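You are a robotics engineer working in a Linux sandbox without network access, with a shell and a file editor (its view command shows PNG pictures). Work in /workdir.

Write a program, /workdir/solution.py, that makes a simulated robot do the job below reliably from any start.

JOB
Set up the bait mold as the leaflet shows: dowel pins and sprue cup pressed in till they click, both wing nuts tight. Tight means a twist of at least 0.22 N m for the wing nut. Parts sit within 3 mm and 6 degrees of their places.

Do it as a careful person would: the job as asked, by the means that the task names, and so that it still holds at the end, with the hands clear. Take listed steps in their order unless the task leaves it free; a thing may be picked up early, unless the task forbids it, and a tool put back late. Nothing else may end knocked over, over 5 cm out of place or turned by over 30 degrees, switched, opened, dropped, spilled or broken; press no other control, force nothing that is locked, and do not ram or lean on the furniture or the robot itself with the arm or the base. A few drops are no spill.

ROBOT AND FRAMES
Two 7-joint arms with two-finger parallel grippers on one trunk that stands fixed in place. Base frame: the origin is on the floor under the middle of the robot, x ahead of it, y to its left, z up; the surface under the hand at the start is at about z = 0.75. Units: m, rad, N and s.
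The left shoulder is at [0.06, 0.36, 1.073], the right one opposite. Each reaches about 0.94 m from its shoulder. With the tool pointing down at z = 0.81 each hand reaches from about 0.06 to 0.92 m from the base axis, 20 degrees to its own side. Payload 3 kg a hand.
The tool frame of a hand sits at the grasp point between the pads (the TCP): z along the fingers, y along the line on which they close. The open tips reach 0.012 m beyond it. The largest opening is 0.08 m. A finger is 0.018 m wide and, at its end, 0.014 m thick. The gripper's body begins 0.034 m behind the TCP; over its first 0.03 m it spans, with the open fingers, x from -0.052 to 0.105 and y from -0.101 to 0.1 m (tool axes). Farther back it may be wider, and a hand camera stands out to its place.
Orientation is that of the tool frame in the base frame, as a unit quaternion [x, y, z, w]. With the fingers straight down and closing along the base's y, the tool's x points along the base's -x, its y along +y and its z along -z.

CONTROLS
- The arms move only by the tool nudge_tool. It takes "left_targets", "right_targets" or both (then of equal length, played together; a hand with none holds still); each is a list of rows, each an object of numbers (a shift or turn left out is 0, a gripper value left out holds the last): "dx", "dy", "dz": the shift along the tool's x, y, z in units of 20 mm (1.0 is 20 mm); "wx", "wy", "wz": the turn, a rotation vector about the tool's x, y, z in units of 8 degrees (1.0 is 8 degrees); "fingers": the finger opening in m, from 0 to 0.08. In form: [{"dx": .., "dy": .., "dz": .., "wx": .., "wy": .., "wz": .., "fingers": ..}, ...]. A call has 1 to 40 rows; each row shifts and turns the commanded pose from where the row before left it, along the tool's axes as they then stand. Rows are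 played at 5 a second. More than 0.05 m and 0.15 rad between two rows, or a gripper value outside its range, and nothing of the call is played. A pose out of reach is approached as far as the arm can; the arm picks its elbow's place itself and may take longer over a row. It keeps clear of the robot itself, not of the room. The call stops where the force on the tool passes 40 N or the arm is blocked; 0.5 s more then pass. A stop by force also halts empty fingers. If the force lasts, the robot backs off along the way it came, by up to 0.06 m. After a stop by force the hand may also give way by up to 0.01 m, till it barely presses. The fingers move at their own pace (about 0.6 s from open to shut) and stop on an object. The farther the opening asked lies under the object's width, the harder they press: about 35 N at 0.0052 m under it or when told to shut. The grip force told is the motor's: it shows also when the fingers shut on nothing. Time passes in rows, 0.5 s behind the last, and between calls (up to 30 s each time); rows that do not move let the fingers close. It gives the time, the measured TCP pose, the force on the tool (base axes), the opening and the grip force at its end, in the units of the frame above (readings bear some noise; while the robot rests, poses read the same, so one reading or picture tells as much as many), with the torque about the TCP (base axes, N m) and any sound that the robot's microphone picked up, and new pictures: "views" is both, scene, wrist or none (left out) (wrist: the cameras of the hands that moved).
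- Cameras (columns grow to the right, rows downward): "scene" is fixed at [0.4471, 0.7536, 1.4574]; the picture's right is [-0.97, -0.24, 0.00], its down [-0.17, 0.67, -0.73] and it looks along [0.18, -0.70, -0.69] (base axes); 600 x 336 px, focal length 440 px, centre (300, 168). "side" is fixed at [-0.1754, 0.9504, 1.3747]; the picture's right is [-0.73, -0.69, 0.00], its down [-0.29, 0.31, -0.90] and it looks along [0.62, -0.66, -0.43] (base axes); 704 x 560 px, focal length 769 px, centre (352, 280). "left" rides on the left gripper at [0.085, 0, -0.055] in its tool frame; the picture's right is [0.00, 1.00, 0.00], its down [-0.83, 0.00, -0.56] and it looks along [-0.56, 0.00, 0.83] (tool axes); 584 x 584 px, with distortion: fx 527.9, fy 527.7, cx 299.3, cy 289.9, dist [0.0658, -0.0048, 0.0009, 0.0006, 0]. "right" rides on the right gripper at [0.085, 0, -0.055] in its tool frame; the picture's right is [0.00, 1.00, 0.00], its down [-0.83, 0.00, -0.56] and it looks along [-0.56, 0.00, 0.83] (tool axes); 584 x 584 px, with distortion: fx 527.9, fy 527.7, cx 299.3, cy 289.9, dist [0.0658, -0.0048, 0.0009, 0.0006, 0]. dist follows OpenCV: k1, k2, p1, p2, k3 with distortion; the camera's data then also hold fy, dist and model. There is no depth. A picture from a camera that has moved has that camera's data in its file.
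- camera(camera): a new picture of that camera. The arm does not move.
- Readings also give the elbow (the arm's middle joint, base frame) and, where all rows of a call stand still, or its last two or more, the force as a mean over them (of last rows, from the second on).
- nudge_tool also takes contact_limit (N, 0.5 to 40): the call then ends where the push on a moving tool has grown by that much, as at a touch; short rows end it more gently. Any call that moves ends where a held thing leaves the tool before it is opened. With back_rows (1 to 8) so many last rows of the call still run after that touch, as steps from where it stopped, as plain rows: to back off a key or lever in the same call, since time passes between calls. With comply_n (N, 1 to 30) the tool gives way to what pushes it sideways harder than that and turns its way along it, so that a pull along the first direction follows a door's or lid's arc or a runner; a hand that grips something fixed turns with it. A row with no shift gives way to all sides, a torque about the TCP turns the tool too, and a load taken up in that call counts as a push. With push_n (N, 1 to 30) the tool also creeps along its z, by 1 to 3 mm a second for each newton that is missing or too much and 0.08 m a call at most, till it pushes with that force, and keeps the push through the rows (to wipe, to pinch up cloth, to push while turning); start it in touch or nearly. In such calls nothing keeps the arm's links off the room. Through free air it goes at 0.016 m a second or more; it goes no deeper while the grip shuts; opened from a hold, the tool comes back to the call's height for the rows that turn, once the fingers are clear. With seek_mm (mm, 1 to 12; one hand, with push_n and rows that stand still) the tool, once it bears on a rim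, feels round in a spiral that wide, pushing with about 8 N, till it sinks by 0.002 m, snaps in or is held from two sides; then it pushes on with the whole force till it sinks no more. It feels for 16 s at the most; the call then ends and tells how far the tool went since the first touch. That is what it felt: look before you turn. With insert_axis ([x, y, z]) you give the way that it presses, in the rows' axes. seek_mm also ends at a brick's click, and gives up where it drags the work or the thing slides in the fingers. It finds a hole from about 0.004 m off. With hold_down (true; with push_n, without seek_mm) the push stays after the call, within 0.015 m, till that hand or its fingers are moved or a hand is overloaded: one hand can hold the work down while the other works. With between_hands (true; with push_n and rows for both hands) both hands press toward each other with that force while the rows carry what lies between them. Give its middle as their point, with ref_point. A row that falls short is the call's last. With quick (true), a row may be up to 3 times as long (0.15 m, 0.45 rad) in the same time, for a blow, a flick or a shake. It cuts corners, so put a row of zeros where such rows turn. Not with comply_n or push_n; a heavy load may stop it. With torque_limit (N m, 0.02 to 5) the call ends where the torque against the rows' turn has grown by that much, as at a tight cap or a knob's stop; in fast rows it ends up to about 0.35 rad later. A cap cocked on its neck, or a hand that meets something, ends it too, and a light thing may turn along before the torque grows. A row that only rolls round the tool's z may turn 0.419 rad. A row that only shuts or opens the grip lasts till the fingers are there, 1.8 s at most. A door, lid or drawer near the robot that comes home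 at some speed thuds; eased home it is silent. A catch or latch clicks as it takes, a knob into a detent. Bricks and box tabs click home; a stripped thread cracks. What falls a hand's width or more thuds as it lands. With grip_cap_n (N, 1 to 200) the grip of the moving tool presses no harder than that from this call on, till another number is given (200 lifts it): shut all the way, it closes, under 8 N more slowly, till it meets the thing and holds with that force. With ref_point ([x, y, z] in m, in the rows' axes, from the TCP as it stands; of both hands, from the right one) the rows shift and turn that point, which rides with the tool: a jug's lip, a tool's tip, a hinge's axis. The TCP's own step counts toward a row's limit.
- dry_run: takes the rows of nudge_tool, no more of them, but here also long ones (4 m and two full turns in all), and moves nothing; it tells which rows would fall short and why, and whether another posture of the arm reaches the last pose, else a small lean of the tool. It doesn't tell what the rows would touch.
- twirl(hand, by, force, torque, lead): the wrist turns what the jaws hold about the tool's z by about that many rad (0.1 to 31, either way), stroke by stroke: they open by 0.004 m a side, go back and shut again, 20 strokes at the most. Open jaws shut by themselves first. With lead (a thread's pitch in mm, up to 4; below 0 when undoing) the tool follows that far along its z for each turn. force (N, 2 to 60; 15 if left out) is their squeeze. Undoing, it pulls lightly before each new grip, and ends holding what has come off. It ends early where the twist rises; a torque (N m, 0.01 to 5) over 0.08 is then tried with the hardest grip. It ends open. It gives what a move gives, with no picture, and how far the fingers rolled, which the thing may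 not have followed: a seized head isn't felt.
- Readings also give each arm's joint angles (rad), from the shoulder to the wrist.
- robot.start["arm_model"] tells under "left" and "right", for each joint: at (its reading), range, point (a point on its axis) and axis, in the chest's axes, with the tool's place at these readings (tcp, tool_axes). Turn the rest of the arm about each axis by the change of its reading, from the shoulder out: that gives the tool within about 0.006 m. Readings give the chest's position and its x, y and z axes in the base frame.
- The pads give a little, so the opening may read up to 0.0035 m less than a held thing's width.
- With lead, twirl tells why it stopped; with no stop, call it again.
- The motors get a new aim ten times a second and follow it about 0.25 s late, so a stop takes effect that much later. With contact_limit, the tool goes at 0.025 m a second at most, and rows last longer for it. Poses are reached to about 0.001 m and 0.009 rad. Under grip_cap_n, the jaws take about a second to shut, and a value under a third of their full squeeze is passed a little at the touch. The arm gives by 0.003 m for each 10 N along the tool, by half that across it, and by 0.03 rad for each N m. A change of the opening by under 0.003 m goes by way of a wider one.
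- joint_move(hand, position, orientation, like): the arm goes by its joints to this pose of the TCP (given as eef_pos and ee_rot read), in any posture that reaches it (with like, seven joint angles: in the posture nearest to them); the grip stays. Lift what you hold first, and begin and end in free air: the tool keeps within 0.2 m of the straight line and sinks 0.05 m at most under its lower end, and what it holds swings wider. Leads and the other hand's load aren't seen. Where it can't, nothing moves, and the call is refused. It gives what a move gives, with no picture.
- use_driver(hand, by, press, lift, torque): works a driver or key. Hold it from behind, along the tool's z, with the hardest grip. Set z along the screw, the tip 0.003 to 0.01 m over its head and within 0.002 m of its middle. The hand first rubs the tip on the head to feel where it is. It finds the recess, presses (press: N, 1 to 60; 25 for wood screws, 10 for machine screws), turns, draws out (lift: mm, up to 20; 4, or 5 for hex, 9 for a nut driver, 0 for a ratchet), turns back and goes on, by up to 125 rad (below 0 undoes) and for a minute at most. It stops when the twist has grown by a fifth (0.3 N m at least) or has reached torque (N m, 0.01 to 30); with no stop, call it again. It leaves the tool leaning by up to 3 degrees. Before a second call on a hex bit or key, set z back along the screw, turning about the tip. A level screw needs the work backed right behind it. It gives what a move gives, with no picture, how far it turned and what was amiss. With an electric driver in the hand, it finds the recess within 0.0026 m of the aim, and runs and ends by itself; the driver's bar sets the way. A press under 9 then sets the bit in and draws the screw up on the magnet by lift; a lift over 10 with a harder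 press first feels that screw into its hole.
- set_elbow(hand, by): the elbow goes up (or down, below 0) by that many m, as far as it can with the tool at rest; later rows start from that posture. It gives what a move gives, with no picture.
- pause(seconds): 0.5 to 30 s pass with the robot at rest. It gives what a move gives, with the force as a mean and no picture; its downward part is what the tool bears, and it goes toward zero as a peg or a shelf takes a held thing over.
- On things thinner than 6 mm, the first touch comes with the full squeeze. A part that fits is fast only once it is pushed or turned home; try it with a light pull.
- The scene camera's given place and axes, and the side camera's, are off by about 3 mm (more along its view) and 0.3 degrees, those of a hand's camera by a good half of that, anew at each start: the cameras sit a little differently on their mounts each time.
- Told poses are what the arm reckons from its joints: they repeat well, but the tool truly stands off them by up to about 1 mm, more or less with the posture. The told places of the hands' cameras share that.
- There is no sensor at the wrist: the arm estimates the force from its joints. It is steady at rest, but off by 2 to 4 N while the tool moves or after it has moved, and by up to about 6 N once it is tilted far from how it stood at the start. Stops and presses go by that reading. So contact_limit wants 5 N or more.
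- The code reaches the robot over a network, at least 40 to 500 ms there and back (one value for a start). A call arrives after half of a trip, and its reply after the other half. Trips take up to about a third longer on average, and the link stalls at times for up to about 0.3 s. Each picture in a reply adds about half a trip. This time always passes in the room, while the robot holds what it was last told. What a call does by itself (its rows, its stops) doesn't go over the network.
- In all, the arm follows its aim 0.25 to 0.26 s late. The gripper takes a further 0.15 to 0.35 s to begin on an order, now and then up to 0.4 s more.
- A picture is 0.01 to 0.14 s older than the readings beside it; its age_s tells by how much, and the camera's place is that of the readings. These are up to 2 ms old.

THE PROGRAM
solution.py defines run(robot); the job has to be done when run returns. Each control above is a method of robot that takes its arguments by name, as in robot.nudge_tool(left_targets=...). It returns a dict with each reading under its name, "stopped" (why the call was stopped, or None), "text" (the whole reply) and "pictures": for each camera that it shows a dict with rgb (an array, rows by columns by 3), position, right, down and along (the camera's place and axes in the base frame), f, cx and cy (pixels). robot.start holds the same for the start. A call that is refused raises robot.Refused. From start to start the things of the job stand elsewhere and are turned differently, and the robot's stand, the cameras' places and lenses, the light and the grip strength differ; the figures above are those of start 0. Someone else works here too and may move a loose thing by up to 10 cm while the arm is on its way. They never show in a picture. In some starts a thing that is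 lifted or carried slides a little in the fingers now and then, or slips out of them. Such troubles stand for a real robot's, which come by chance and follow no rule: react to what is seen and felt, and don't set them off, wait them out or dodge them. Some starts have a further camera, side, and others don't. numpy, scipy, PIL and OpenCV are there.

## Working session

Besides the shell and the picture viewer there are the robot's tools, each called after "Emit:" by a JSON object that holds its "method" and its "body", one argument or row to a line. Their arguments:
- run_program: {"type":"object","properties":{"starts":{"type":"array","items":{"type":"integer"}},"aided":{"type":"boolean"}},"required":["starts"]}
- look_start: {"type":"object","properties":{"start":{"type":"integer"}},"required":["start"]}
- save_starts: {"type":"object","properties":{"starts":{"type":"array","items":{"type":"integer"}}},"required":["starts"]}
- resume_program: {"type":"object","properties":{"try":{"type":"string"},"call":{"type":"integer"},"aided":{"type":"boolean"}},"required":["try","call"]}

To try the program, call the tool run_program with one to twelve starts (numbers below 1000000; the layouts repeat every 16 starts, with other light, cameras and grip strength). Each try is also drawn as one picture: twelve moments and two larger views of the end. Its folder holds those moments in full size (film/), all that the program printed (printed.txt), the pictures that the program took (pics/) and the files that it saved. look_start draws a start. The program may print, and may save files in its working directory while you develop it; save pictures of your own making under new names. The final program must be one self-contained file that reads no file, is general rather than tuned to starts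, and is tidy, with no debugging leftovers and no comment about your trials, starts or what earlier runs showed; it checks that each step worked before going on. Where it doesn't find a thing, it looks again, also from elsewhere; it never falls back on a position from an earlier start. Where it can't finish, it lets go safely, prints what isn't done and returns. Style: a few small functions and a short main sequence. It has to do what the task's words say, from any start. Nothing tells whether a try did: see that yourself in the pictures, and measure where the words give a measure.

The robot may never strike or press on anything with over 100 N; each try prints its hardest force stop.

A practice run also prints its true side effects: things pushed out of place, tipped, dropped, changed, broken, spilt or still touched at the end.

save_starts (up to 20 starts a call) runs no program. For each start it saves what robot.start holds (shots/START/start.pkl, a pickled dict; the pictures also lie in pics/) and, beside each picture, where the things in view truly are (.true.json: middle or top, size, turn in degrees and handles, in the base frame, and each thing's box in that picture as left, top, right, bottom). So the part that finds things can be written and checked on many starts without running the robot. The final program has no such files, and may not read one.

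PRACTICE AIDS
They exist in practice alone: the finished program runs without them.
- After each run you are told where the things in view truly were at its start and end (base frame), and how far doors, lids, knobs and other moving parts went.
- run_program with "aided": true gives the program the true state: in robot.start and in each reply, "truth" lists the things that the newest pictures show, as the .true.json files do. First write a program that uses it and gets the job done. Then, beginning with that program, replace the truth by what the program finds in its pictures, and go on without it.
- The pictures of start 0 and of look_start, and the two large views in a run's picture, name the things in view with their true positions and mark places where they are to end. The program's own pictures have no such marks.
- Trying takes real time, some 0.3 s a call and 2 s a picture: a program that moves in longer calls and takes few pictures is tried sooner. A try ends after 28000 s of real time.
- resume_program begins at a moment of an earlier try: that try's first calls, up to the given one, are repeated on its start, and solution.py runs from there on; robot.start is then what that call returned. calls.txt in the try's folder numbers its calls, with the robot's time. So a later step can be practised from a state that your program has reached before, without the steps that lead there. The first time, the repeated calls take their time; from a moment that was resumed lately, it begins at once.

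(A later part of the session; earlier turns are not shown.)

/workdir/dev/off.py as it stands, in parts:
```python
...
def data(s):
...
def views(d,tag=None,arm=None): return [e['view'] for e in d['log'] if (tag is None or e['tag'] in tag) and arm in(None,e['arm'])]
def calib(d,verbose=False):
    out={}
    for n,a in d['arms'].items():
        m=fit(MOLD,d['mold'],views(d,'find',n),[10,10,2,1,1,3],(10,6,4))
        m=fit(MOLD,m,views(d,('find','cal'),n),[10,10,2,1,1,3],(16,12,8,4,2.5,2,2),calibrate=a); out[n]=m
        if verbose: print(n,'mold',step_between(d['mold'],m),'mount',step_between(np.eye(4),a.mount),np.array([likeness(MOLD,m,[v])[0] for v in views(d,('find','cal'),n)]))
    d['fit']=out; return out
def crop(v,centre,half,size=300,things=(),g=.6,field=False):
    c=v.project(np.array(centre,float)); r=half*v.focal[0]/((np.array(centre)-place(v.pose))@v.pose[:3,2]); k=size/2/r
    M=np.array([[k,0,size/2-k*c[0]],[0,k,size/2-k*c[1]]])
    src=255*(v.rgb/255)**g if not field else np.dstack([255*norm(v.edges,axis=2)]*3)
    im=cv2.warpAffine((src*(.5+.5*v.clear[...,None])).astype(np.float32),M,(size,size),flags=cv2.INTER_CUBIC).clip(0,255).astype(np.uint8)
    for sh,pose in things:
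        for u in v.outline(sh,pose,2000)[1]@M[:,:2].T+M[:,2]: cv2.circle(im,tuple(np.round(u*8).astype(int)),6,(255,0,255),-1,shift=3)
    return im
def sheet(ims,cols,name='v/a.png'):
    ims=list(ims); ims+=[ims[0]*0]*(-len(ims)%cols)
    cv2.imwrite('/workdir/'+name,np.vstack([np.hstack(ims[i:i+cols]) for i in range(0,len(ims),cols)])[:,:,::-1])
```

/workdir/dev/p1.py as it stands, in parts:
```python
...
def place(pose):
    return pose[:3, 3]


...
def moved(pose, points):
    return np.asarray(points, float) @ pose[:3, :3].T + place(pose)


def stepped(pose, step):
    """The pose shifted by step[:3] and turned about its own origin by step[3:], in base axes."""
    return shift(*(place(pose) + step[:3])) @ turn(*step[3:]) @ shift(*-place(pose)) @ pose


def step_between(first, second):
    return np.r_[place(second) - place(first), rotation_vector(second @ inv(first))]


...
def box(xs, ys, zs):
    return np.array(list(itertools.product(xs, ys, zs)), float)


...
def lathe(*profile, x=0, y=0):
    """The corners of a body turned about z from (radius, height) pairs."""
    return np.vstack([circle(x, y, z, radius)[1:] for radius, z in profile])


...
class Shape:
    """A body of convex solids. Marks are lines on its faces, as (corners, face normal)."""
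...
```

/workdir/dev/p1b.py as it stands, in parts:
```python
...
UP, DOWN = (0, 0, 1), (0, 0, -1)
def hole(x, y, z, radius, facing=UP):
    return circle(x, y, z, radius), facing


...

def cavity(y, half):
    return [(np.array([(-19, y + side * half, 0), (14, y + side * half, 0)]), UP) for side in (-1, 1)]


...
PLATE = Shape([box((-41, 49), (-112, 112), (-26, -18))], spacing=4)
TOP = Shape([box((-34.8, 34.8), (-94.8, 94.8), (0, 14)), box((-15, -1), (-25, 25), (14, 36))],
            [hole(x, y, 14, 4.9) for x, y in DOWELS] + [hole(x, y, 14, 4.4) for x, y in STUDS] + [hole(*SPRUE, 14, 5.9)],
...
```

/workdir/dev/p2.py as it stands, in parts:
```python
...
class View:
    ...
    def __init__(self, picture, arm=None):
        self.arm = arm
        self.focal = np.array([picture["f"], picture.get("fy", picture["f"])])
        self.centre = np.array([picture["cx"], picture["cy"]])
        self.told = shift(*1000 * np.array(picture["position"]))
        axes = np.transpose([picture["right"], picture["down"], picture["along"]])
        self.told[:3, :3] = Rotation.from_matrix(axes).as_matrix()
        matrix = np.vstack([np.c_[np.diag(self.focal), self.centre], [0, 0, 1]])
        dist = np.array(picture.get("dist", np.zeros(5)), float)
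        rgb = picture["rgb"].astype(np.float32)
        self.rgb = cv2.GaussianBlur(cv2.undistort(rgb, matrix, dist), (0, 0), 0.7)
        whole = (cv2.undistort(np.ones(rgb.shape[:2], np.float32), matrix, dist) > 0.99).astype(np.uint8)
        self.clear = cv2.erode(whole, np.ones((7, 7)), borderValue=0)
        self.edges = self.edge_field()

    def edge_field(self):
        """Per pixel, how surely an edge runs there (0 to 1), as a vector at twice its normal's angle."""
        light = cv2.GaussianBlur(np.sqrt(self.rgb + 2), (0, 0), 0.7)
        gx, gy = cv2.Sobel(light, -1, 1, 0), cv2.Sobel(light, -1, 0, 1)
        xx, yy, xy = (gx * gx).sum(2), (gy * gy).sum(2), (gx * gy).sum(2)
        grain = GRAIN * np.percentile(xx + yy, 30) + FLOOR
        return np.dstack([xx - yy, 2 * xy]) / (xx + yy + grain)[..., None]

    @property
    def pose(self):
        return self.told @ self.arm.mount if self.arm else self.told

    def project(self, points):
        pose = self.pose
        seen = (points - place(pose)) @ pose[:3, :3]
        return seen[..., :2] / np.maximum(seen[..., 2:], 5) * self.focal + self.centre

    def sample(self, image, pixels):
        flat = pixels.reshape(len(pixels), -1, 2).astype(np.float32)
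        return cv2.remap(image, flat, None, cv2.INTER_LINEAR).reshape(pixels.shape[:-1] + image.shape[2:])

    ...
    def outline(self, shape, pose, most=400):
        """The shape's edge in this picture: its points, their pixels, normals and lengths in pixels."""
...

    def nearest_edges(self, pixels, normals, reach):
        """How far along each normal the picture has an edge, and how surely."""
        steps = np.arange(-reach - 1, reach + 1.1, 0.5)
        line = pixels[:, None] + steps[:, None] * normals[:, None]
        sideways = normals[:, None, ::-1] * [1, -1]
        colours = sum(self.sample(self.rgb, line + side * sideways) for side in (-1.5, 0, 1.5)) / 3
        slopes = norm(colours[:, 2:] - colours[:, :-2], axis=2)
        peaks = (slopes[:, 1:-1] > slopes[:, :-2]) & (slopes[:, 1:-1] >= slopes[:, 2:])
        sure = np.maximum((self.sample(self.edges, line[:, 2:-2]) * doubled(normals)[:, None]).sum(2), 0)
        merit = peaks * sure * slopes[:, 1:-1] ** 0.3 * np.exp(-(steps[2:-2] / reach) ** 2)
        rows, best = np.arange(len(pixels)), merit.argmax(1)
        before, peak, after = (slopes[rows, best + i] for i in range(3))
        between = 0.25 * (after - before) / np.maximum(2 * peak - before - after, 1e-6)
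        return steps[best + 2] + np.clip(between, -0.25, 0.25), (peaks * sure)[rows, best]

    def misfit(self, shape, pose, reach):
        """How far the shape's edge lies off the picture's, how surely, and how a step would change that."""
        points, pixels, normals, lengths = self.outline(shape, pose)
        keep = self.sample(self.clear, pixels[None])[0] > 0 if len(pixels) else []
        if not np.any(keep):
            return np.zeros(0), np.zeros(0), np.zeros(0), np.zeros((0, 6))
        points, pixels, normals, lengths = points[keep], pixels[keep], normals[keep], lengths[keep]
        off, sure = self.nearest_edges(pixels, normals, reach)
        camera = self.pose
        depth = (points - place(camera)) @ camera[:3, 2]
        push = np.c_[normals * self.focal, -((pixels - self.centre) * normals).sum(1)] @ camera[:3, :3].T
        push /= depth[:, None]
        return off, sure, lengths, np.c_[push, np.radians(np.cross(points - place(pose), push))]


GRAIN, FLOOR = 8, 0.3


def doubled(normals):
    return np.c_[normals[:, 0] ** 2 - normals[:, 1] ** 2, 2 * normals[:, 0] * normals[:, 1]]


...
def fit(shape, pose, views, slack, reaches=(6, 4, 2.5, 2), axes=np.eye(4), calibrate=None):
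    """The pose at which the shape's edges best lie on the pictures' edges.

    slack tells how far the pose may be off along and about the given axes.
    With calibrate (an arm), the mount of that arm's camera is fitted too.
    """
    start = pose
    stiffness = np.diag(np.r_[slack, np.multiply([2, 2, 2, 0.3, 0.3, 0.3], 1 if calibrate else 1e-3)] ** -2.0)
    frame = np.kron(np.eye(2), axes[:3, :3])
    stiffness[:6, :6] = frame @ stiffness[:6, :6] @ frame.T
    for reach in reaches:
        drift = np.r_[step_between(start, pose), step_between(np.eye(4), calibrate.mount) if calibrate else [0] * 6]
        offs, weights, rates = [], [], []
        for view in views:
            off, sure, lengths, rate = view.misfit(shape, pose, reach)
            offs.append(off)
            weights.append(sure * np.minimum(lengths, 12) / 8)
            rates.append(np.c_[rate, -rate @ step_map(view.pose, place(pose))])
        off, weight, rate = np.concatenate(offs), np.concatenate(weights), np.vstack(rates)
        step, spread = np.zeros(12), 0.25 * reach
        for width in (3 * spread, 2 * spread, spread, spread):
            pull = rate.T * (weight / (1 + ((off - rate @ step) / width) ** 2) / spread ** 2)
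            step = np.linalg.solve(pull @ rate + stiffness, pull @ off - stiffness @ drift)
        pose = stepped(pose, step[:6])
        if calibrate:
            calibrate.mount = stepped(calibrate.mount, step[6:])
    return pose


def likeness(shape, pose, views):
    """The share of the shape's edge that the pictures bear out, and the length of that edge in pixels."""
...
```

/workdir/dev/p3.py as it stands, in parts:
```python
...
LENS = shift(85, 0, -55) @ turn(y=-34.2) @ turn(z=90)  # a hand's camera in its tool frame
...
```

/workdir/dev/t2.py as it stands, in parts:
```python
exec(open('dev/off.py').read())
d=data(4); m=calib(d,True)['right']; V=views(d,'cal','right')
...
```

View /workdir/v/a.png

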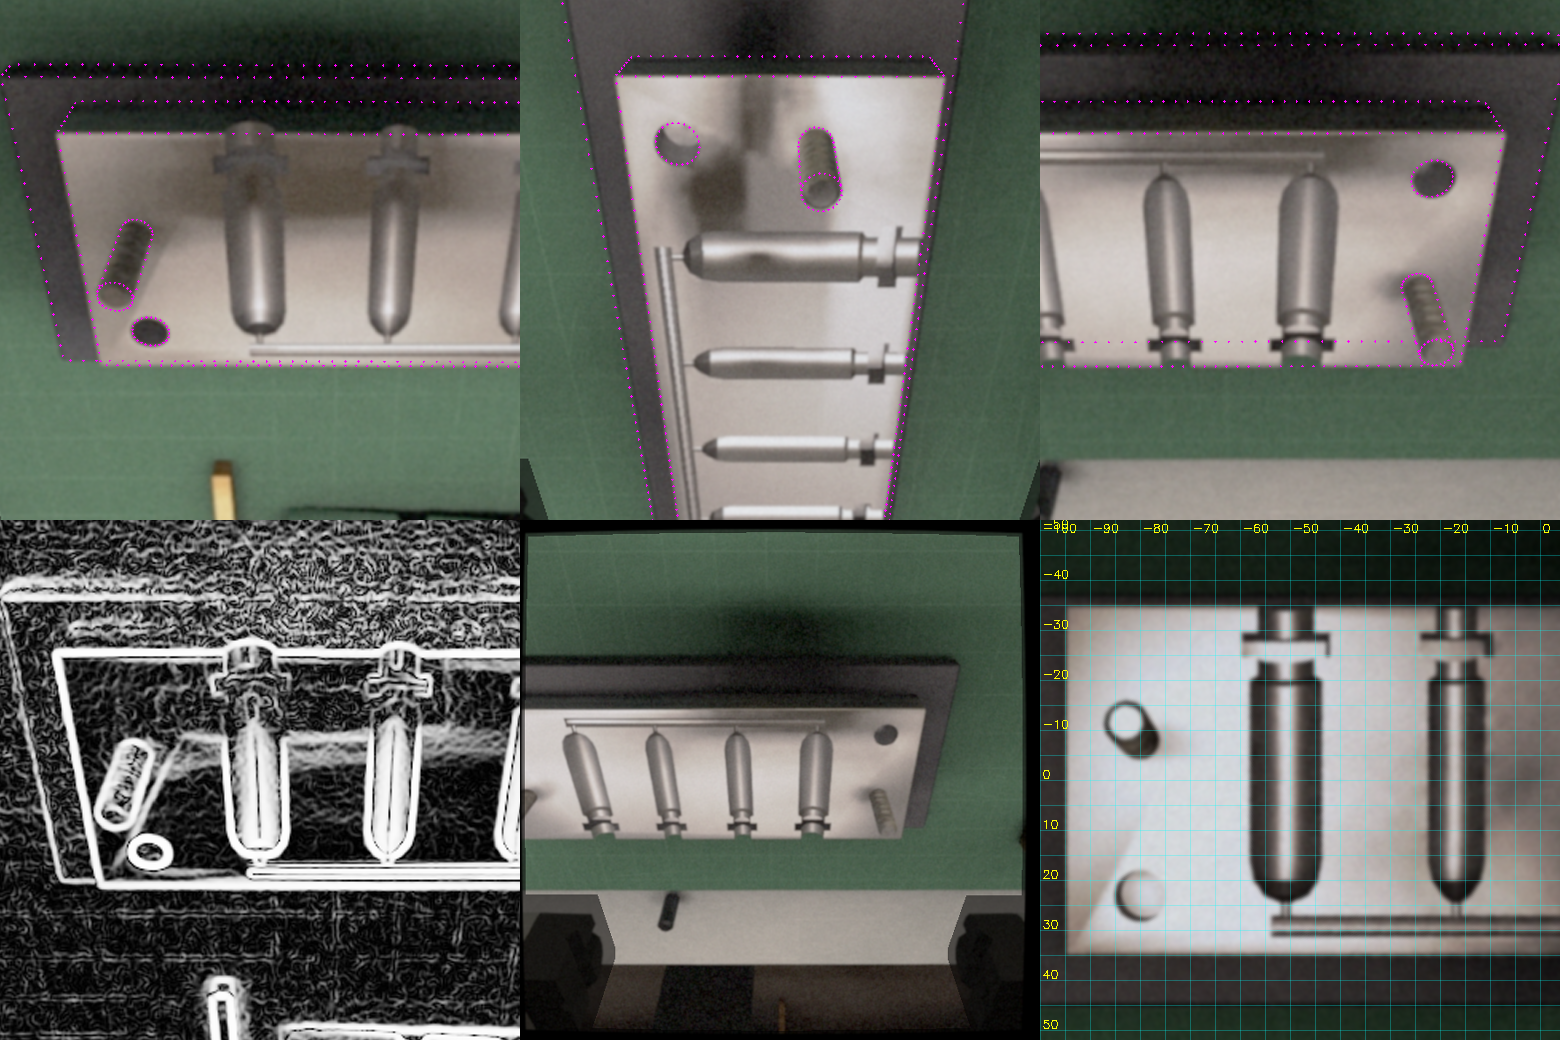

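```bash
cd /workdir && python3 - <<'E'
s=open('dev/p2.py').read()
a=s.index('        light = cv2.GaussianBlur(np.sqrt'); b=s.index('    @property\n    def pose')
s=s[:a]+'''        smooth = cv2.GaussianBlur(self.rgb, (0, 0), 0.8)
        gx, gy = cv2.Sobel(smooth, -1, 1, 0) / 8, cv2.Sobel(smooth, -1, 0, 1) / 8
        xx, yy, xy = (gx * gx).sum(2), (gy * gy).sum(2), (gx * gy).sum(2)
        grain = GRAIN * np.percentile(xx + yy, 25) + (TEXTURE * (smooth.sum(2) + 30)) ** 2
        return np.dstack([xx - yy, 2 * xy]) / (xx + yy + grain)[..., None]

'''+s[b:]
s=s.replace("GRAIN, FLOOR = 8, 0.3","GRAIN, TEXTURE = 10, 0.012")
s=s.replace("        self.edges = self.edge_field()\n","        self.edges = self.edge_field()\n        self.blurred = cv2.GaussianBlur(self.edges * self.clear[..., None], (0, 0), 1.5)\n")
s=s.replace("""        off, sure = self.nearest_edges(pixels, normals, reach)
""","""        slide = np.zeros(2)
        if reach > 5:
            slides = square_grid(reach, 2)
            slide = slides[self.agreement(pixels + slides[:, None], normals, lengths).argmax()]
        off, sure = self.nearest_edges(pixels + slide, normals, min(reach, 5))
        off += normals @ slide
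""")
s=s.replace("""    def nearest_edges(""","""    def agreement(self, pixels, normals, lengths):
        \"\"\"For each set of pixels, how much edge with these normals lies at or near them.\"\"\"
        return (self.sample(self.blurred, pixels) * doubled(normals)).sum(2) @ lengths

    def nearest_edges(""")
s=s.replace("def doubled(normals):",'''def square_grid(reach, step):
    steps = step * np.arange(-(reach // step), reach // step + 1)
    return np.stack(np.meshgrid(steps, steps), -1).reshape(-1, 2)


def doubled(normals):''')
s=s.replace("step, spread = np.zeros(12), 0.25 * reach\n        for width in (3 * spread, 2 * spread, spread, spread):","step, spread = np.zeros(12), 0.25 * min(reach, 5)\n        for width in np.geomspace(reach, spread, 5):")
open('dev/p2.py','w').write(s)
s=open('dev/p1b.py').read()
a=s.index('def cavity'); b=s.index('TOP = Shape')
s=s[:a]+'''def groove(xs, ys):
    return box(xs, ys, (0,))[[0, 1, 3, 2, 0]], UP


DOWELS, STUDS, SPRUE = ((23, -80), (23, 80)), ((-8, -80), (-8, 80)), (24, 0)
MOLD = Shape([box((-34.8, 34.8), (-94.8, 94.8), (-18, 0)), box((-40, 48), (-112, 112), (-26, -18))]
             + [lathe((3.9, 0), (3.9, 26), x=x, y=y) for x, y in STUDS],
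             [hole(x, y, 0, 4.9) for x, y in DOWELS] + [groove((27, 31), (-54, 54))]
             + [(box((-19, 16), (y + side * half,), (0,)), UP)
                for y, half in ((-51, 7.2), (-17, 5.7), (17, 5.7), (51, 7.2)) for side in (-1, 1)], spacing=3)
'''+s[b:]
open('dev/p1b.py','w').write(s)
s=open('dev/off.py').read()
s=s.replace("[10,10,2,1,1,3],(10,6,4))","[10,10,5,1,1,3],(16,6,4))").replace("[10,10,2,1,1,3],(16,12,8,4,2.5,2,2)","[10,10,5,1,1,3],(24,12,6,4,2.5,2,2)")
open('dev/off.py','w').write(s)
E
cat > dev/t1.py <<'E'
exec(open('dev/off.py').read())
C={}
for s in range(16):
    d=data(s); o=calib(d); C[s]=(o,{n:a.mount for n,a in d['arms'].items()})
    print(s,*[f"{step_between(d['mold'],o[n])} {step_between(np.eye(4),d['arms'][n].mount)[:3]} {min(likeness(MOLD,o[n],[v])[0] for v in views(d,'cal',n)):.2f}" for n in o])
pickle.dump(C,open('dev/cal.pkl','wb'))
E
python3 dev/t1.py
```

```text
0 [ 0.3   0.29 -0.43  0.23 -0.71 -1.35] [ 1.67  4.29 -3.08] 0.45 [ 0.64 -0.13 -0.47  0.09 -0.52 -0.01] [-1.05 -0.39 -0.08] 0.56
1 [ 0.14  0.04 -0.71 -0.29 -0.58  0.41] [ 0.93 -0.7  -0.56] 0.55 [ 1.07  0.05 -0.28  0.11 -0.58 -0.25] [-0.4   1.37  2.64] 0.52
2 [-0.23 -0.08 -0.57 -0.09 -0.54  0.04] [1.54 0.79 0.15] 0.56 [ 0.82 -0.11 -0.39  0.02 -0.5  -0.14] [ 1.28  0.89 -0.23] 0.54
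3 [ 1.26  0.39 -1.1  -0.15 -0.4   0.06] [-0.03 -0.35 -2.51] 0.52 [ 0.57  1.23 -0.1   0.09 -0.36 -0.33] [ 0.99 -1.88 -0.89] 0.55
4 [ 1.81 -0.35 -0.82 -0.22 -0.44  0.34] [ 1.78 -2.41 -0.43] 0.54 [ 0.8   0.2  -0.93  0.16 -0.59  0.  ] [ 0.1  -0.91  1.02] 0.47
5 [ 1.11  1.3  -0.89 -0.22 -0.42  0.31] [-1.11  0.53  2.68] 0.56 [ 0.18  0.07 -0.47 -0.08 -0.41  0.02] [ 1.13 -0.27  0.32] 0.54
6 [ 2.3  -0.13 -1.8  -0.06 -0.39  0.16] [ 0.7  -0.34 -0.05] 0.54 [-0.01  0.92  0.11  0.2  -0.42 -0.29] [-0.92  1.08 -3.93] 0.54
7 [-0.67 -0.89 -0.26 -0.07 -0.39  0.12] [ 1.17 -0.13  2.47] 0.58 [ 0.98 -0.23 -0.54  0.07 -0.61  0.26] [-2.13  0.83 -1.69] 0.53
8 [ 2.48  0.41 -1.71 -0.14 -0.57  0.19] [-0.17 -0.76  2.11] 0.56 [ 0.54  0.69 -1.47  0.04 -0.47 -0.4 ] [-1.77  2.8  -2.27] 0.54
9 [ 0.59  1.18 -0.06 -0.13 -0.28  0.38] [-1.67 -0.18 -3.03] 0.56 [-0.37  0.33 -0.62  0.17 -0.49 -0.34] [ 0.36 -1.01  1.34] 0.54
10 [ 0.92 -1.16 -0.28 -0.04 -0.4   0.33] [-1.4   0.72 -0.81] 0.56 [ 1.22  0.6   0.18  0.15 -0.62  0.14] [-0.65 -0.05 -1.85] 0.55
11 [-0.31 -2.43 -0.16 -0.25 -0.49 -0.17] [ 0.65  1.   -2.3 ] 0.57 [ 0.88  0.54 -0.36  0.31 -0.32 -0.55] [ 0.7  -2.89  1.85] 0.56
12 [ 1.53 -1.4   0.32 -0.19 -0.2   0.28] [3.34 0.01 2.96] 0.54 [ 0.71  1.08 -0.28  0.06 -0.32 -0.07] [1.55 0.52 2.46] 0.57
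13 [ 1.13  0.15  0.57 -0.27 -0.22  0.35] [-0.79  1.23 -4.76] 0.58 [-0.09  0.49 -1.54  0.15 -0.28 -0.22] [-1.77 -0.54  4.25] 0.54
14 [ 1.27 -0.52 -0.56 -0.05 -0.54  0.12] [-1.27 -0.07  1.53] 0.53 [ 1.01  0.33 -0.94  0.01 -0.37 -0.04] [-2.77 -1.    1.65] 0.55
15 [-0.25 -1.14 -0.41 -0.21 -0.39  0.24] [-0.62  0.03  2.69] 0.52 [ 1.12 -0.51 -0.04 -0.2  -0.34 -0.14] [0.18 0.92 1.7 ] 0.58
```

```bash
cd /workdir && cat > dev/t2.py <<'E'
exec(open('dev/off.py').read())
FULL=MOLD
MOLD=Shape([box((-34.8, 34.8), (-94.8, 94.8), (-18, 0))] + [lathe((3.9, 0), (3.9, 26), x=x, y=y) for x, y in STUDS],[hole(x, y, 0, 4.9) for x, y in DOWELS]+[(box((-19, 16), (y + side * half,), (0,)), UP) for y, half in ((-51, 7.2), (-17, 5.7), (17, 5.7), (51, 7.2)) for side in (-1, 1)], spacing=3)
from collections import defaultdict
S=defaultdict(list); E=[]
for s in range(16):
    d=data(s); o=calib(d)
    for n in o:
        E.append(step_between(d['mold'],o[n]))
        for v in views(d,('cal','find'),n):
            P,px,nr,L=v.outline(FULL,o[n],2000); k=v.sample(v.clear,px[None])[0]>0; P,px,nr=P[k],px[k],nr[k]
            off,sure=v.nearest_edges(px,nr,3); Q=moved(inv(o[n]),P)
            for ax in (0,1):
                rate=((v.project(P+o[n][:3,ax])-px)*nr).sum(1); oth=((v.project(P+o[n][:3,1-ax])-px)*nr).sum(1)
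                for q,r,ot,f,su in zip(Q,rate,oth,off,sure):
                    if abs(ot)<.01 and abs(r)>.8 and su>.6 and q[2]<.01: S[(ax,round(q[ax],1),round(q[2]))].append(f/r)
    if s==0: m=o['left']; sheet([crop(v,place(m),110,500,[(MOLD,m)]) for v in views(d,('cal','find'),'left')],3)
print(np.array(E)[:4]); print(np.median(E,0),np.std(E,0))
for k in sorted(S):
    if len(S[k])>200: print(k[0],k[1],k[2],len(S[k]),np.percentile(S[k],[25,50,75]))
E
python3 dev/t2.py
```

```text
[[ 0.62  0.6  -0.89  0.07  0.23 -1.08]
 [ 0.47 -0.15 -0.4   0.02 -0.05  0.14]
 [-0.05  0.11 -0.45 -0.26  0.02  0.25]
 [ 1.02  0.    0.11  0.11  0.26 -0.12]]
[ 0.69  0.1  -0.36 -0.02  0.02 -0.02] [0.73 0.8  0.57 0.13 0.13 0.26]
0 -40.0 -26 2798 [-0.8   1.15  1.44]
0 -40.0 -18 7636 [-0.9  -0.2   0.66]
0 -34.8 -18 2842 [0.53 0.68 0.88]
0 -34.8 0 8336 [-0.2  -0.04  0.1 ]
0 27.0 0 5559 [-0.21 -0.09  0.09]
0 31.0 0 5862 [0.08 0.2  0.33]
0 34.8 -18 834 [-0.41  0.42  0.81]
0 34.8 0 9417 [-0.15 -0.04  0.06]
0 48.0 -26 1107 [0.62 0.9  1.1 ]
0 48.0 -18 6659 [0.13 0.34 0.85]
1 -112.0 -18 2072 [-0.52 -0.13  0.56]
1 -94.8 -18 214 [0.4  0.48 0.56]
1 -94.8 0 2737 [-0.09  0.    0.08]
1 -58.2 0 1896 [-0.15 -0.06  0.01]
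1 -43.8 0 1909 [-0.09 -0.01  0.08]
1 -22.7 0 1897 [-0.11 -0.03  0.03]
1 -11.3 0 1915 [-0.07  0.02  0.09]
1 11.3 0 1883 [-0.08 -0.01  0.06]
1 22.7 0 1902 [-0.03  0.03  0.11]
1 43.8 0 1895 [-0.07  0.01  0.09]
1 54.0 0 231 [-0.06  0.01  0.12]
1 58.2 0 1898 [-0.02  0.05  0.14]
1 94.8 0 2753 [-0.08 -0.02  0.06]
1 112.0 -26 223 [-0.41 -0.34 -0.27]
1 112.0 -18 2553 [-0.58 -0.41 -0.06]
```

View /workdir/v/a.png

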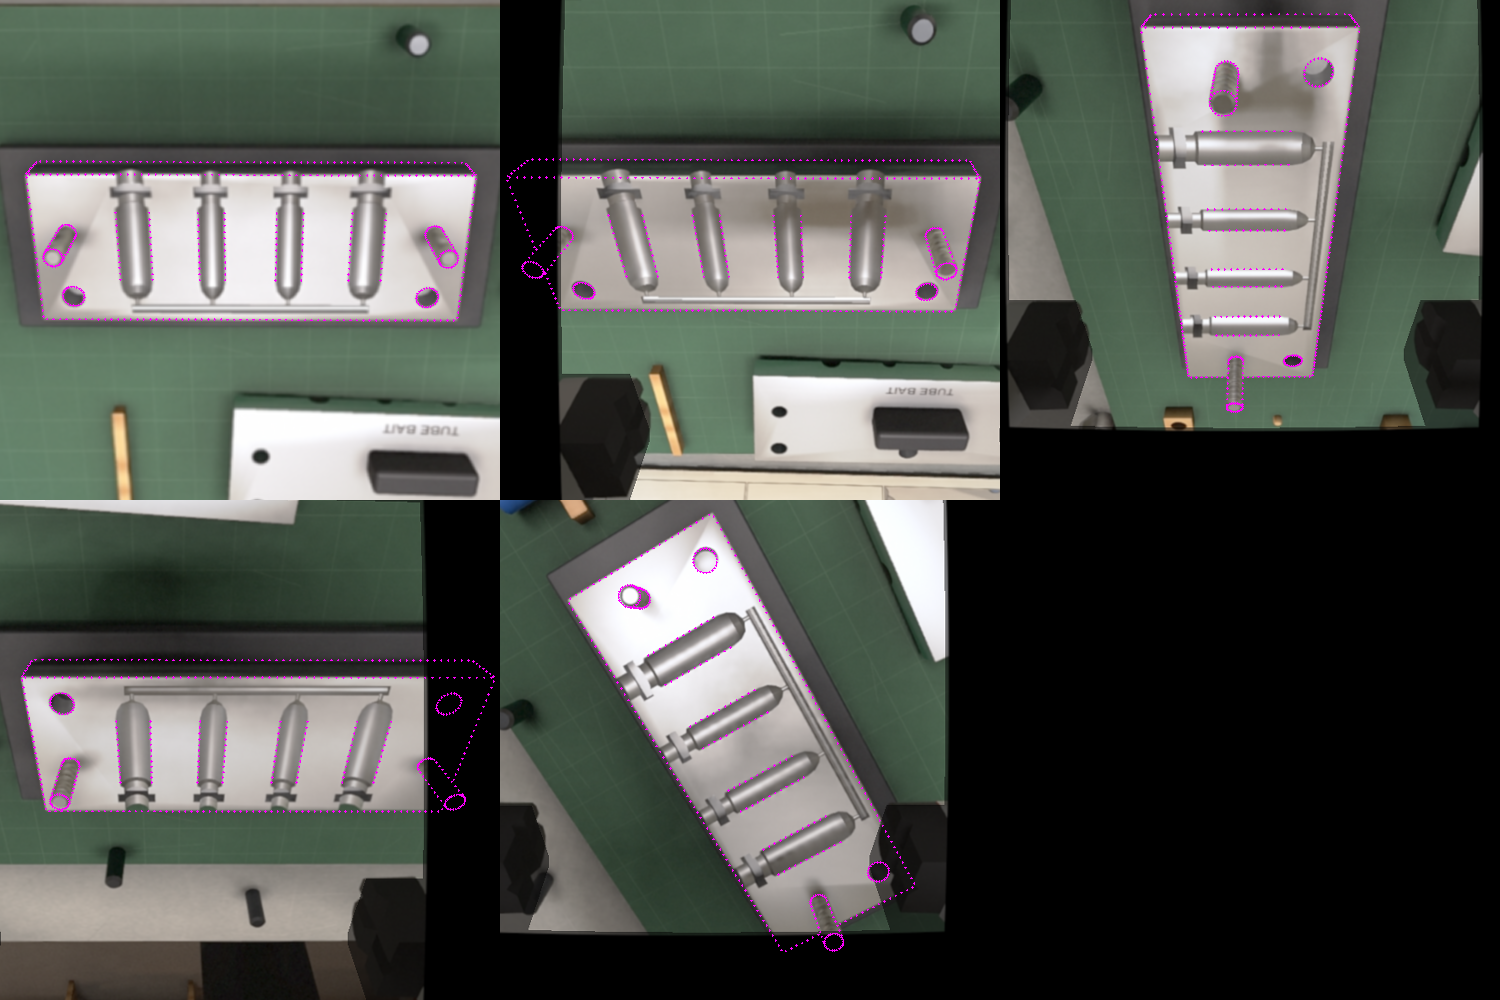

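```bash
cd /workdir && python3 - <<'E'
s=open('dev/p1b.py').read()
s=s.replace('''MOLD = Shape([box((-34.8, 34.8), (-94.8, 94.8), (-18, 0)), box((-40, 48), (-112, 112), (-26, -18))]
             + [lathe((3.9, 0), (3.9, 26), x=x, y=y) for x, y in STUDS],
             [hole(x, y, 0, 4.9) for x, y in DOWELS] + [groove((27, 31), (-54, 54))]''','''MOLD = Shape([box((-34.8, 34.8), (-94.8, 94.8), (-19, 0))] + [lathe((3.9, 0), (3.9, 26), x=x, y=y) for x, y in STUDS],
             [hole(x, y, 0, 4.9) for x, y in DOWELS] + [groove((26.9, 31.2), (-54, 54))]''')
open('dev/p1b.py','w').write(s)
E
cat > dev/t2.py <<'E'
exec(open('dev/off.py').read())
for s in (0,12,8,2):
    d=data(s); o=calib(d,True)
    for n in o:
        for e in d['log']:
            if e['arm']==n and e['tag'] in('cal','find'):
                v=e['view']; m=fit(MOLD,o[n],[v],[5,5,5,2,2,3],(8,4,3,2,2)); print('   ',step_between(o[n],m),round(likeness(MOLD,m,[v])[0],2),e['picture']['age_s'],place(e['pose']), step_between(e['pose']@LENS,v.told))
        if s!=0: break
E
python3 dev/t2.py
```

```text
left mold [ 0.52  0.49 -0.65  0.15  0.07 -1.13] mount [ 1.86  3.21 -2.55  0.09 -0.6   0.95] [0.79 0.56 0.73 0.71 0.73]
right mold [ 0.43 -0.16 -0.34  0.03 -0.15  0.16] mount [-0.8  -0.37 -0.01  0.12  0.13 -0.07] [0.79 0.71 0.77 0.78 0.88]
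    [ 0.2   0.03 -0.18 -0.1  -0.31  0.04] 0.81 0.037 [ 526.6   99.5 1018.7] [ 0.04  1.02 -0.25 -0.1  -0.1   0.05]
    [-0.83  0.17  0.35 -0.08 -0.04 -0.06] 0.73 0.024 [554.2 135.1 905.5] [ 0.28  0.81 -0.54  0.01 -0.18  0.07]
    [-0.22 -0.09  0.19  0.03 -0.06 -0.08] 0.81 0.048 [588.  145.8 871.6] [ 0.26  1.    0.2  -0.09 -0.08  0.09]
    [ 0.21  0.27  0.14 -0.1  -0.58  0.01] 0.77 0.028 [621.1 134.5 905. ] [ 0.51  0.9  -0.37 -0.04 -0.03  0.06]
    [ 0.36 -0.18 -0.07  0.16  0.21  0.07] 0.9 0.024 [575.6 114.1 887.9] [ 0.75  1.14 -0.06 -0.07 -0.09 -0.06]
    [ 0.12 -0.04 -0.12 -0.05  0.13 -0.  ] 0.8 0.041 [ 525.9  100.  1018.5] [-0.52  0.28 -0.3  -0.04 -0.12  0.01]
    [-0.39  0.03  0.42 -0.04  0.1  -0.03] 0.74 0.038 [553.6  65.2 905.1] [-0.3   0.18 -0.1  -0.04 -0.12  0.03]
    [ 0.02  0.09 -0.02  0.01  0.1  -0.  ] 0.78 0.028 [587.3  54.5 871.2] [-0.12 -0.1   0.1  -0.07 -0.1   0.05]
    [ 0.09 -0.01  0.14 -0.09 -0.13  0.09] 0.78 0.042 [620.2  65.2 904.6] [-0.2  -0.07 -0.3  -0.03 -0.08  0.03]
    [ 0.02  0.04 -0.34  0.08  0.22 -0.03] 0.9 0.031 [575.2  85.4 887.8] [-0.3   0.13 -0.06 -0.09 -0.08  0.01]
left mold [ 1.42 -1.38  0.36 -0.14 -0.11  0.17] mount [ 3.33 -0.31  3.14 -0.05  0.06  0.1 ] [0.71 0.64 0.72 0.72 0.82]
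right mold [ 0.53  1.05 -0.35  0.14 -0.05  0.07] mount [ 1.78  0.23  2.69 -0.13 -0.03 -0.02] [0.75 0.69 0.72 0.77 0.91]
    [ 0.07 -0.05 -0.48 -0.06 -0.76 -0.06] 0.73 0.103 [ 575.9   50.2 1018.4] [ 1.18 -0.22 -0.5   0.05 -0.02  0.04]
    [ 0.02  0.12 -0.05  0.02 -0.39 -0.05] 0.67 0.092 [604.3  85.2 905.1] [ 0.99 -0.24 -0.47  0.02 -0.04  0.07]
    [-0.02  0.05  0.25  0.02  0.27 -0.03] 0.73 0.099 [636.7  96.1 871.8] [ 1.32 -0.52 -0.12  0.06  0.02 -0.07]
    [ 0.25 -0.09  0.21  0.02  0.04 -0.02] 0.75 0.097 [670.1  85.4 905.3] [ 1.42 -0.34 -0.64  0.07  0.04 -0.02]
    [-0.06  0.01 -0.44 -0.15  0.56  0.01] 0.86 0.096 [625.4  65.3 887.8] [ 1.1  -0.72 -0.34  0.12  0.02  0.02]
left mold [ 2.24  0.43 -1.37 -0.05 -0.1  -0.12] mount [-0.35 -0.64  1.97 -0.27 -0.08  0.29] [0.76 0.71 0.73 0.74 0.87]
right mold [ 0.4   0.66 -1.34 -0.01 -0.01 -0.39] mount [-1.43  2.76 -2.24  0.27 -0.13  0.49] [0.77 0.68 0.76 0.77 0.88]
    [-0.11 -0.06 -0.33  0.15 -0.48  0.01] 0.77 0.11 [ 577.    99.2 1018. ] [ 1.01 -0.19 -0.36 -0.07  0.06  0.02]
    [-0.05 -0.02 -0.07  0.13 -0.5  -0.04] 0.74 0.133 [604.1 134.6 904.7] [ 1.2  -0.54 -0.2   0.04  0.08  0.1 ]
    [ 0.05 -0.05 -0.08 -0.09  0.07  0.05] 0.73 0.106 [637.5 145.8 871.4] [ 1.24 -0.17 -0.16 -0.04  0.04  0.07]
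    [-0.06  0.04 -0.09 -0.1   0.27  0.11] 0.75 0.112 [670.6 134.7 905.1] [ 1.4  -0.4  -0.5   0.03  0.06  0.05]
    [ 0.01  0.   -0.12 -0.26  0.37  0.01] 0.88 0.125 [625.6 114.4 887.7] [ 1.32 -0.43 -0.21 -0.05  0.09  0.11]
left mold [-0.37 -0.04 -0.53 -0.05 -0.2  -0.1 ] mount [ 1.46  0.69  0.32  0.12 -0.    0.05] [0.76 0.73 0.78 0.75 0.89]
right mold [ 0.64 -0.14 -0.28  0.   -0.17  0.05] mount [ 1.43  0.83 -0.22 -0.14  0.12  0.  ] [0.75 0.69 0.78 0.79 0.9 ]
    [ 0.1  -0.03 -0.15  0.13 -0.11  0.03] 0.77 0.02 [ 575.9   50.7 1017.7] [-0.92 -0.26 -0.2  -0.04 -0.04 -0.08]
    [-0.29  0.1   0.37  0.04  0.1  -0.01] 0.74 0.046 [604.8  85.5 904.4] [-1.4  -0.23 -0.1  -0.08 -0.1  -0.04]
    [ 0.01 -0.06  0.12  0.01  0.1  -0.  ] 0.79 0.025 [637.6  96.1 871. ] [-0.94 -0.2   0.   -0.   -0.06 -0.11]
    [-0.01 -0.   -0.16 -0.06 -0.1   0.05] 0.76 0.048 [670.4  85.9 905. ] [-1.09 -0.23 -0.37  0.   -0.   -0.05]
    [-0.03  0.02 -0.2  -0.13  0.27  0.01] 0.9 0.035 [625.7  65.4 888. ] [-0.99 -0.14 -0.41 -0.05 -0.09 -0.14]
```

```bash
cd /workdir && cat > dev/t2.py <<'E'
exec(open('dev/off.py').read())
for s,n in ((12,'left'),(0,'left'),(2,'right')):
    d=data(s)
    for e in d['log']:
        if e['arm']==n:
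            v=e['view']; print(s,e['tag'],place(e['pose']), step_between(e['pose'],v.told@inv(LENS)), e['pose'][:3,0])
print(d['log'][3]['picture']['right'],d['log'][3]['picture']['position'])
E
python3 dev/t2.py
```

```text
12 find [ 575.9   50.2 1018.4] [ 1.21 -0.1  -0.47  0.05 -0.02  0.04] [-0.98  0.    0.17]
12 cal [604.3  85.2 905.1] [ 1.03 -0.11 -0.41  0.02 -0.04  0.07] [-1.  0.  0.]
12 cal [636.7  96.1 871.8] [ 1.2  -0.46 -0.21  0.06  0.02 -0.07] [-0.  1.  0.]
12 cal [670.1  85.4 905.3] [ 1.39 -0.24 -0.59  0.07  0.04 -0.02] [ 1. -0.  0.]
12 cal [625.4  65.3 887.8] [ 1.09 -0.56 -0.42  0.12  0.02  0.02] [0.45 0.79 0.42]
12 survey [ 513.4  130.7 1054.5] [ 1.01 -0.73 -0.21  0.02 -0.    0.01] [-0.97  0.    0.26]
12 survey [ 633.8  230.5 1054.3] [ 1.09 -0.04 -0.23  0.11  0.02  0.  ] [-0.97  0.    0.26]
12 survey [ 513.2  330.1 1054.5] [ 1.16 -0.26 -0.46  0.04 -0.04  0.04] [-0.97  0.    0.26]
12 near [469.2 118.  897. ] [ 0.82 -0.26  0.18  0.1  -0.03 -0.01] [-1. -0.  0.]
12 near [509.9 124.8 875.5] [ 0.8  -0.34 -0.11  0.01 -0.04 -0.06] [-0.49  0.85  0.17]
0 find [ 526.6   99.5 1018.7] [ 0.16  0.97 -0.12 -0.1  -0.1   0.05] [-0.98 -0.    0.18]
0 cal [554.2 135.1 905.5] [ 0.45  0.93 -0.28  0.01 -0.18  0.07] [-1.  0.  0.]
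0 cal [588.  145.8 871.6] [ 0.47  0.92  0.33 -0.09 -0.08  0.09] [0. 1. 0.]
0 cal [621.1 134.5 905. ] [ 0.54  0.78 -0.41 -0.04 -0.03  0.06] [1. 0. 0.]
0 cal [575.6 114.1 887.9] [ 0.83  1.07 -0.05 -0.07 -0.09 -0.06] [0.45 0.79 0.42]
0 survey [ 463.4  180.  1054.6] [ 0.38  0.85 -0.33  0.01 -0.1   0.03] [-0.97  0.    0.26]
0 survey [ 584.4  280.5 1055.1] [ 0.44  0.74 -0.17  0.03 -0.19  0.07] [-0.97  0.    0.26]
0 survey [ 464.   380.3 1053.5] [ 0.03  0.89  0.03  0.02 -0.11  0.05] [-0.97  0.    0.26]
0 near [407.3  81.2 897.6] [ 0.28  0.61 -0.16 -0.03 -0.06  0.05] [-1. -0. -0.]
0 near [448.   87.4 875.5] [ 0.5   0.88  0.07 -0.12 -0.14 -0.05] [-0.49  0.85  0.17]
0 near [455.7 165.9 907.3] [ 0.48  0.8  -0.12 -0.09 -0.1   0.01] [-1.  0.  0.]
0 near [496.1 172.7 885.3] [ 0.57  0.88 -0.27 -0.03 -0.1  -0.02] [-0.49  0.85  0.17]
2 find [ 576.4   50.1 1017.9] [-0.03 -0.44 -0.48 -0.04  0.02 -0.02] [-0.99  0.    0.17]
2 cal [604.6  14.9 905. ] [ 0.24 -0.61 -0.39 -0.08 -0.17 -0.09] [-1.  0.  0.]
2 cal [637.3   4.3 871.1] [ 0.45 -0.48 -0.33 -0.05 -0.09 -0.1 ] [-0. -1.  0.]
2 cal [670.3  15.  904.5] [ 0.31 -0.36 -0.22  0.01  0.01 -0.08] [1. 0. 0.]
2 cal [626.2  35.2 887.9] [ 0.26 -0.29 -0.4  -0.09 -0.05 -0.21] [ 0.45 -0.78  0.42]
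2 survey [ 634.6   40.2 1054.3] [-0.08 -0.41 -0.2  -0.08 -0.12 -0.07] [-0.97  0.    0.26]
2 survey [ 513.9  -70.2 1054.1] [ 0.01 -0.46 -0.11 -0.05 -0.12 -0.01] [-0.97  0.    0.26]
2 survey [ 633.5 -180.2 1054.8] [ 0.06 -0.22 -0.15 -0.07 -0.08 -0.08] [-0.97  0.    0.26]
2 survey [ 513.1 -289.5 1053.7] [ 0.08 -0.32 -0.03 -0.08 -0.1  -0.08] [-0.97  0.    0.26]
2 near [ 777.2 -167.6  906.8] [ 0.1  -0.41  0.05 -0.02 -0.13 -0.05] [-1.    0.01  0.  ]
2 near [ 808.4 -177.   884.5] [-0.31 -0.5  -0.21  0.05 -0.07 -0.17] [-0.5  -0.86  0.11]
2 near [ 714.5 -242.5  907.5] [ 0.16 -0.58 -0.2  -0.   -0.07 -0.1 ] [-1. -0. -0.]
2 near [ 754.2 -249.2  886. ] [ 0.48 -0.68 -0.14 -0.09 -0.08 -0.09] [-0.5  -0.85  0.17]
2 near [ 633.  -269.2  896.6] [ 0.12 -0.83 -0.46 -0.07 -0.11 -0.09] [-1. -0. -0.]
2 near [ 673.4 -276.4  874.7] [-0.13 -0.53 -0.17 -0.07 -0.01 -0.06] [-0.49 -0.85  0.17]
[ 0. -1.  0.] [0.76 0.01 0.96]
```

```bash
cd /workdir && cat > dev/t2.py <<'E'
exec(open('dev/off.py').read())
d=data(0); n='left'; a=d['arms'][n]
for tags in (('find','cal'),('find','cal','survey'),('find','survey')):
    a.mount=np.eye(4); V=views(d,tags,n)
    m=fit(MOLD,d['mold'],V,[10,10,5,1,1,3],(24,12,8,8,6,6,4,2.5,2,2),calibrate=a)
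    print(step_between(d['mold'],m),step_between(np.eye(4),a.mount))
    for v in views(d,('find','cal','survey'),n):
        k=fit(MOLD,m,[v],[5,5,5,2,2,3],(12,8,4,3,2,2)); print('   ',step_between(m,k),round(likeness(MOLD,k,[v])[0],2))
E
python3 dev/t2.py
```

```text
[ 0.52  0.49 -0.65  0.15  0.07 -1.13] [ 1.86  3.21 -2.56  0.09 -0.6   0.95]
    [ 0.2   0.02 -0.18 -0.1  -0.31  0.04] 0.81
    [-0.84  0.18  0.35 -0.07 -0.04 -0.05] 0.73
    [-0.22 -0.09  0.19  0.03 -0.06 -0.08] 0.81
    [ 0.21  0.27  0.14 -0.1  -0.59  0.01] 0.77
    [ 0.35 -0.19 -0.07  0.16  0.2   0.07] 0.9
    [-1.12 -1.52 -0.75 -0.38 -0.03 -0.07] 0.76
    [-2.75 -0.98 -3.48 -2.08 -3.1  -0.13] 0.81
    [-1.36 -4.42 -7.1   0.31 -1.3   0.75] 0.71
[ 1.22  0.55 -0.39 -0.02  0.24  0.02] [ 1.52  2.42 -2.54 -0.14 -0.49 -0.09]
    [ 0.05  0.2  -0.22 -0.25 -0.7  -0.12] 0.81
    [-0.87  0.12  0.42 -0.4  -0.44 -0.29] 0.73
    [-0.42 -0.14  0.01 -0.05  0.27 -0.32] 0.81
    [-0.05  0.18 -0.39  0.57 -0.51 -0.22] 0.77
    [ 0.25 -0.26 -0.26  0.15  0.22 -0.05] 0.9
    [ 0.29 -0.01 -0.18 -0.45 -0.42 -0.21] 0.76
    [ 0.47 -1.63 -2.94 -2.07 -3.48 -0.25] 0.8
    [ 3.41 -2.57 -5.74  0.63 -1.52  0.6 ] 0.7
[ 1.47  0.14 -2.54 -0.13 -0.12  0.06] [ 0.03  1.73 -0.43 -0.15 -0.34 -0.15]
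    [ 0.09 -0.   -0.26 -0.03 -0.36 -0.05] 0.81
    [-0.4  -0.42  0.4  -0.19 -0.09 -0.19] 0.73
    [-1.63 -0.37  0.05  0.06  0.54 -0.23] 0.81
    [-0.86  1.54 -0.29  0.59 -0.14 -0.13] 0.77
    [-0.66  0.91 -0.25  0.18  0.46 -0.01] 0.9
    [ 0.29 -0.01 -0.38 -0.21 -0.07 -0.14] 0.76
    [ 0.65 -1.84 -3.38 -1.86 -3.17 -0.2 ] 0.8
    [ 3.75 -2.42 -6.44  1.03 -1.15  0.7 ] 0.7
```

```bash
cd /workdir && cat > dev/t2.py <<'E'
exec(open('dev/off.py').read())
from scipy.optimize import least_squares
for s in (0,8,12,2,6):
  d=data(s); o=calib(d)
  for n in o:
    V=views(d,('find','cal'),n); M=[]
    for v in V:
        k=fit(MOLD,o[n],[v],[5,5,5,2,2,3],(12,8,4,3,2,2)); P,px,nr,L=v.outline(MOLD,k,2000); off,sure=v.nearest_edges(px,nr,2)
        ok=(v.sample(v.clear,px[None])[0]>0)&(sure>.7)&(moved(inv(k),P)[:,2]>-1); M.append((v,k,moved(inv(k),P[ok]),(px+off[:,None]*nr)[ok],nr[ok]))
    def proj(v,cam,P,x):
        q=moved(inv(cam),P); u=q[:,:2]/q[:,2:]; return u*(1+x[1]*(u*u).sum(1))[:,None]*v.focal*(1+x[0])+v.centre+x[2:4]
    def r1(x): return np.concatenate([((proj(v,v.pose,moved(stepped(k,x[4+6*i:10+6*i]),P),x)-q)*nr).sum(1) for i,(v,k,P,q,nr) in enumerate(M)])
    def r2(x,f=1): return np.concatenate([((proj(v,v.pose@stepped(np.eye(4),x[10:]),moved(stepped(o[n],x[4:10]),P),x*f)-q)*nr).sum(1) for i,(v,k,P,q,nr) in enumerate(M)])
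    a=least_squares(r1,np.zeros(34),loss='cauchy',f_scale=.5,x_scale='jac'); b=least_squares(r2,np.zeros(16),loss='cauchy',f_scale=.5,x_scale='jac')
    print(s,n,'free',a.x[:4]*[100,100,1,1],'%.2f'%np.median(abs(a.fun)),'tied',b.x[:4]*[100,100,1,1],'%.2f'%np.median(abs(b.fun)),'was %.2f'%np.median(abs(r2(np.zeros(16)))))
E
python3 dev/t2.py
```

```text
0 left free [ 1.2  -1.08  0.14  5.45] 0.16 tied [-0.22 -1.78  2.76 -3.04] 0.35 was 0.47
0 right free [-0.81 -1.   -1.07  0.94] 0.17 tied [ 0.08 -0.4  -1.84  0.85] 0.19 was 0.20
8 left free [ 1.6  -0.66 -0.01  4.57] 0.19 tied [-0.09 -0.51 -1.53 -2.6 ] 0.22 was 0.23
8 right free [ 0.12 -0.85 -0.21  3.49] 0.17 tied [-0.3  -0.24 -1.23  1.02] 0.22 was 0.24
12 left free [ 1.41 -0.22 -0.05  3.55] 0.20 tied [-0.04 -0.82 -1.82 -1.17] 0.31 was 0.32
12 right free [-1.71 -0.46  0.52 -1.98] 0.17 tied [-0.17 -1.05 -0.73 -3.52] 0.21 was 0.22
2 left free [ 1.84 -0.69  0.5   6.99] 0.15 tied [ 0.05 -0.32  1.07 -1.37] 0.20 was 0.21
2 right free [ 0.95 -0.6  -0.71  4.46] 0.15 tied [ 0.1  -0.5   0.29 -0.22] 0.18 was 0.18
6 left free [ 2.   -0.34 -0.3   7.21] 0.18 tied [ 0.18 -0.04 -1.02  3.18] 0.29 was 0.28
6 right free [-1.63 -0.86  0.47 -2.12] 0.19 tied [-0.19 -0.98  0.96 -2.22] 0.23 was 0.23
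```

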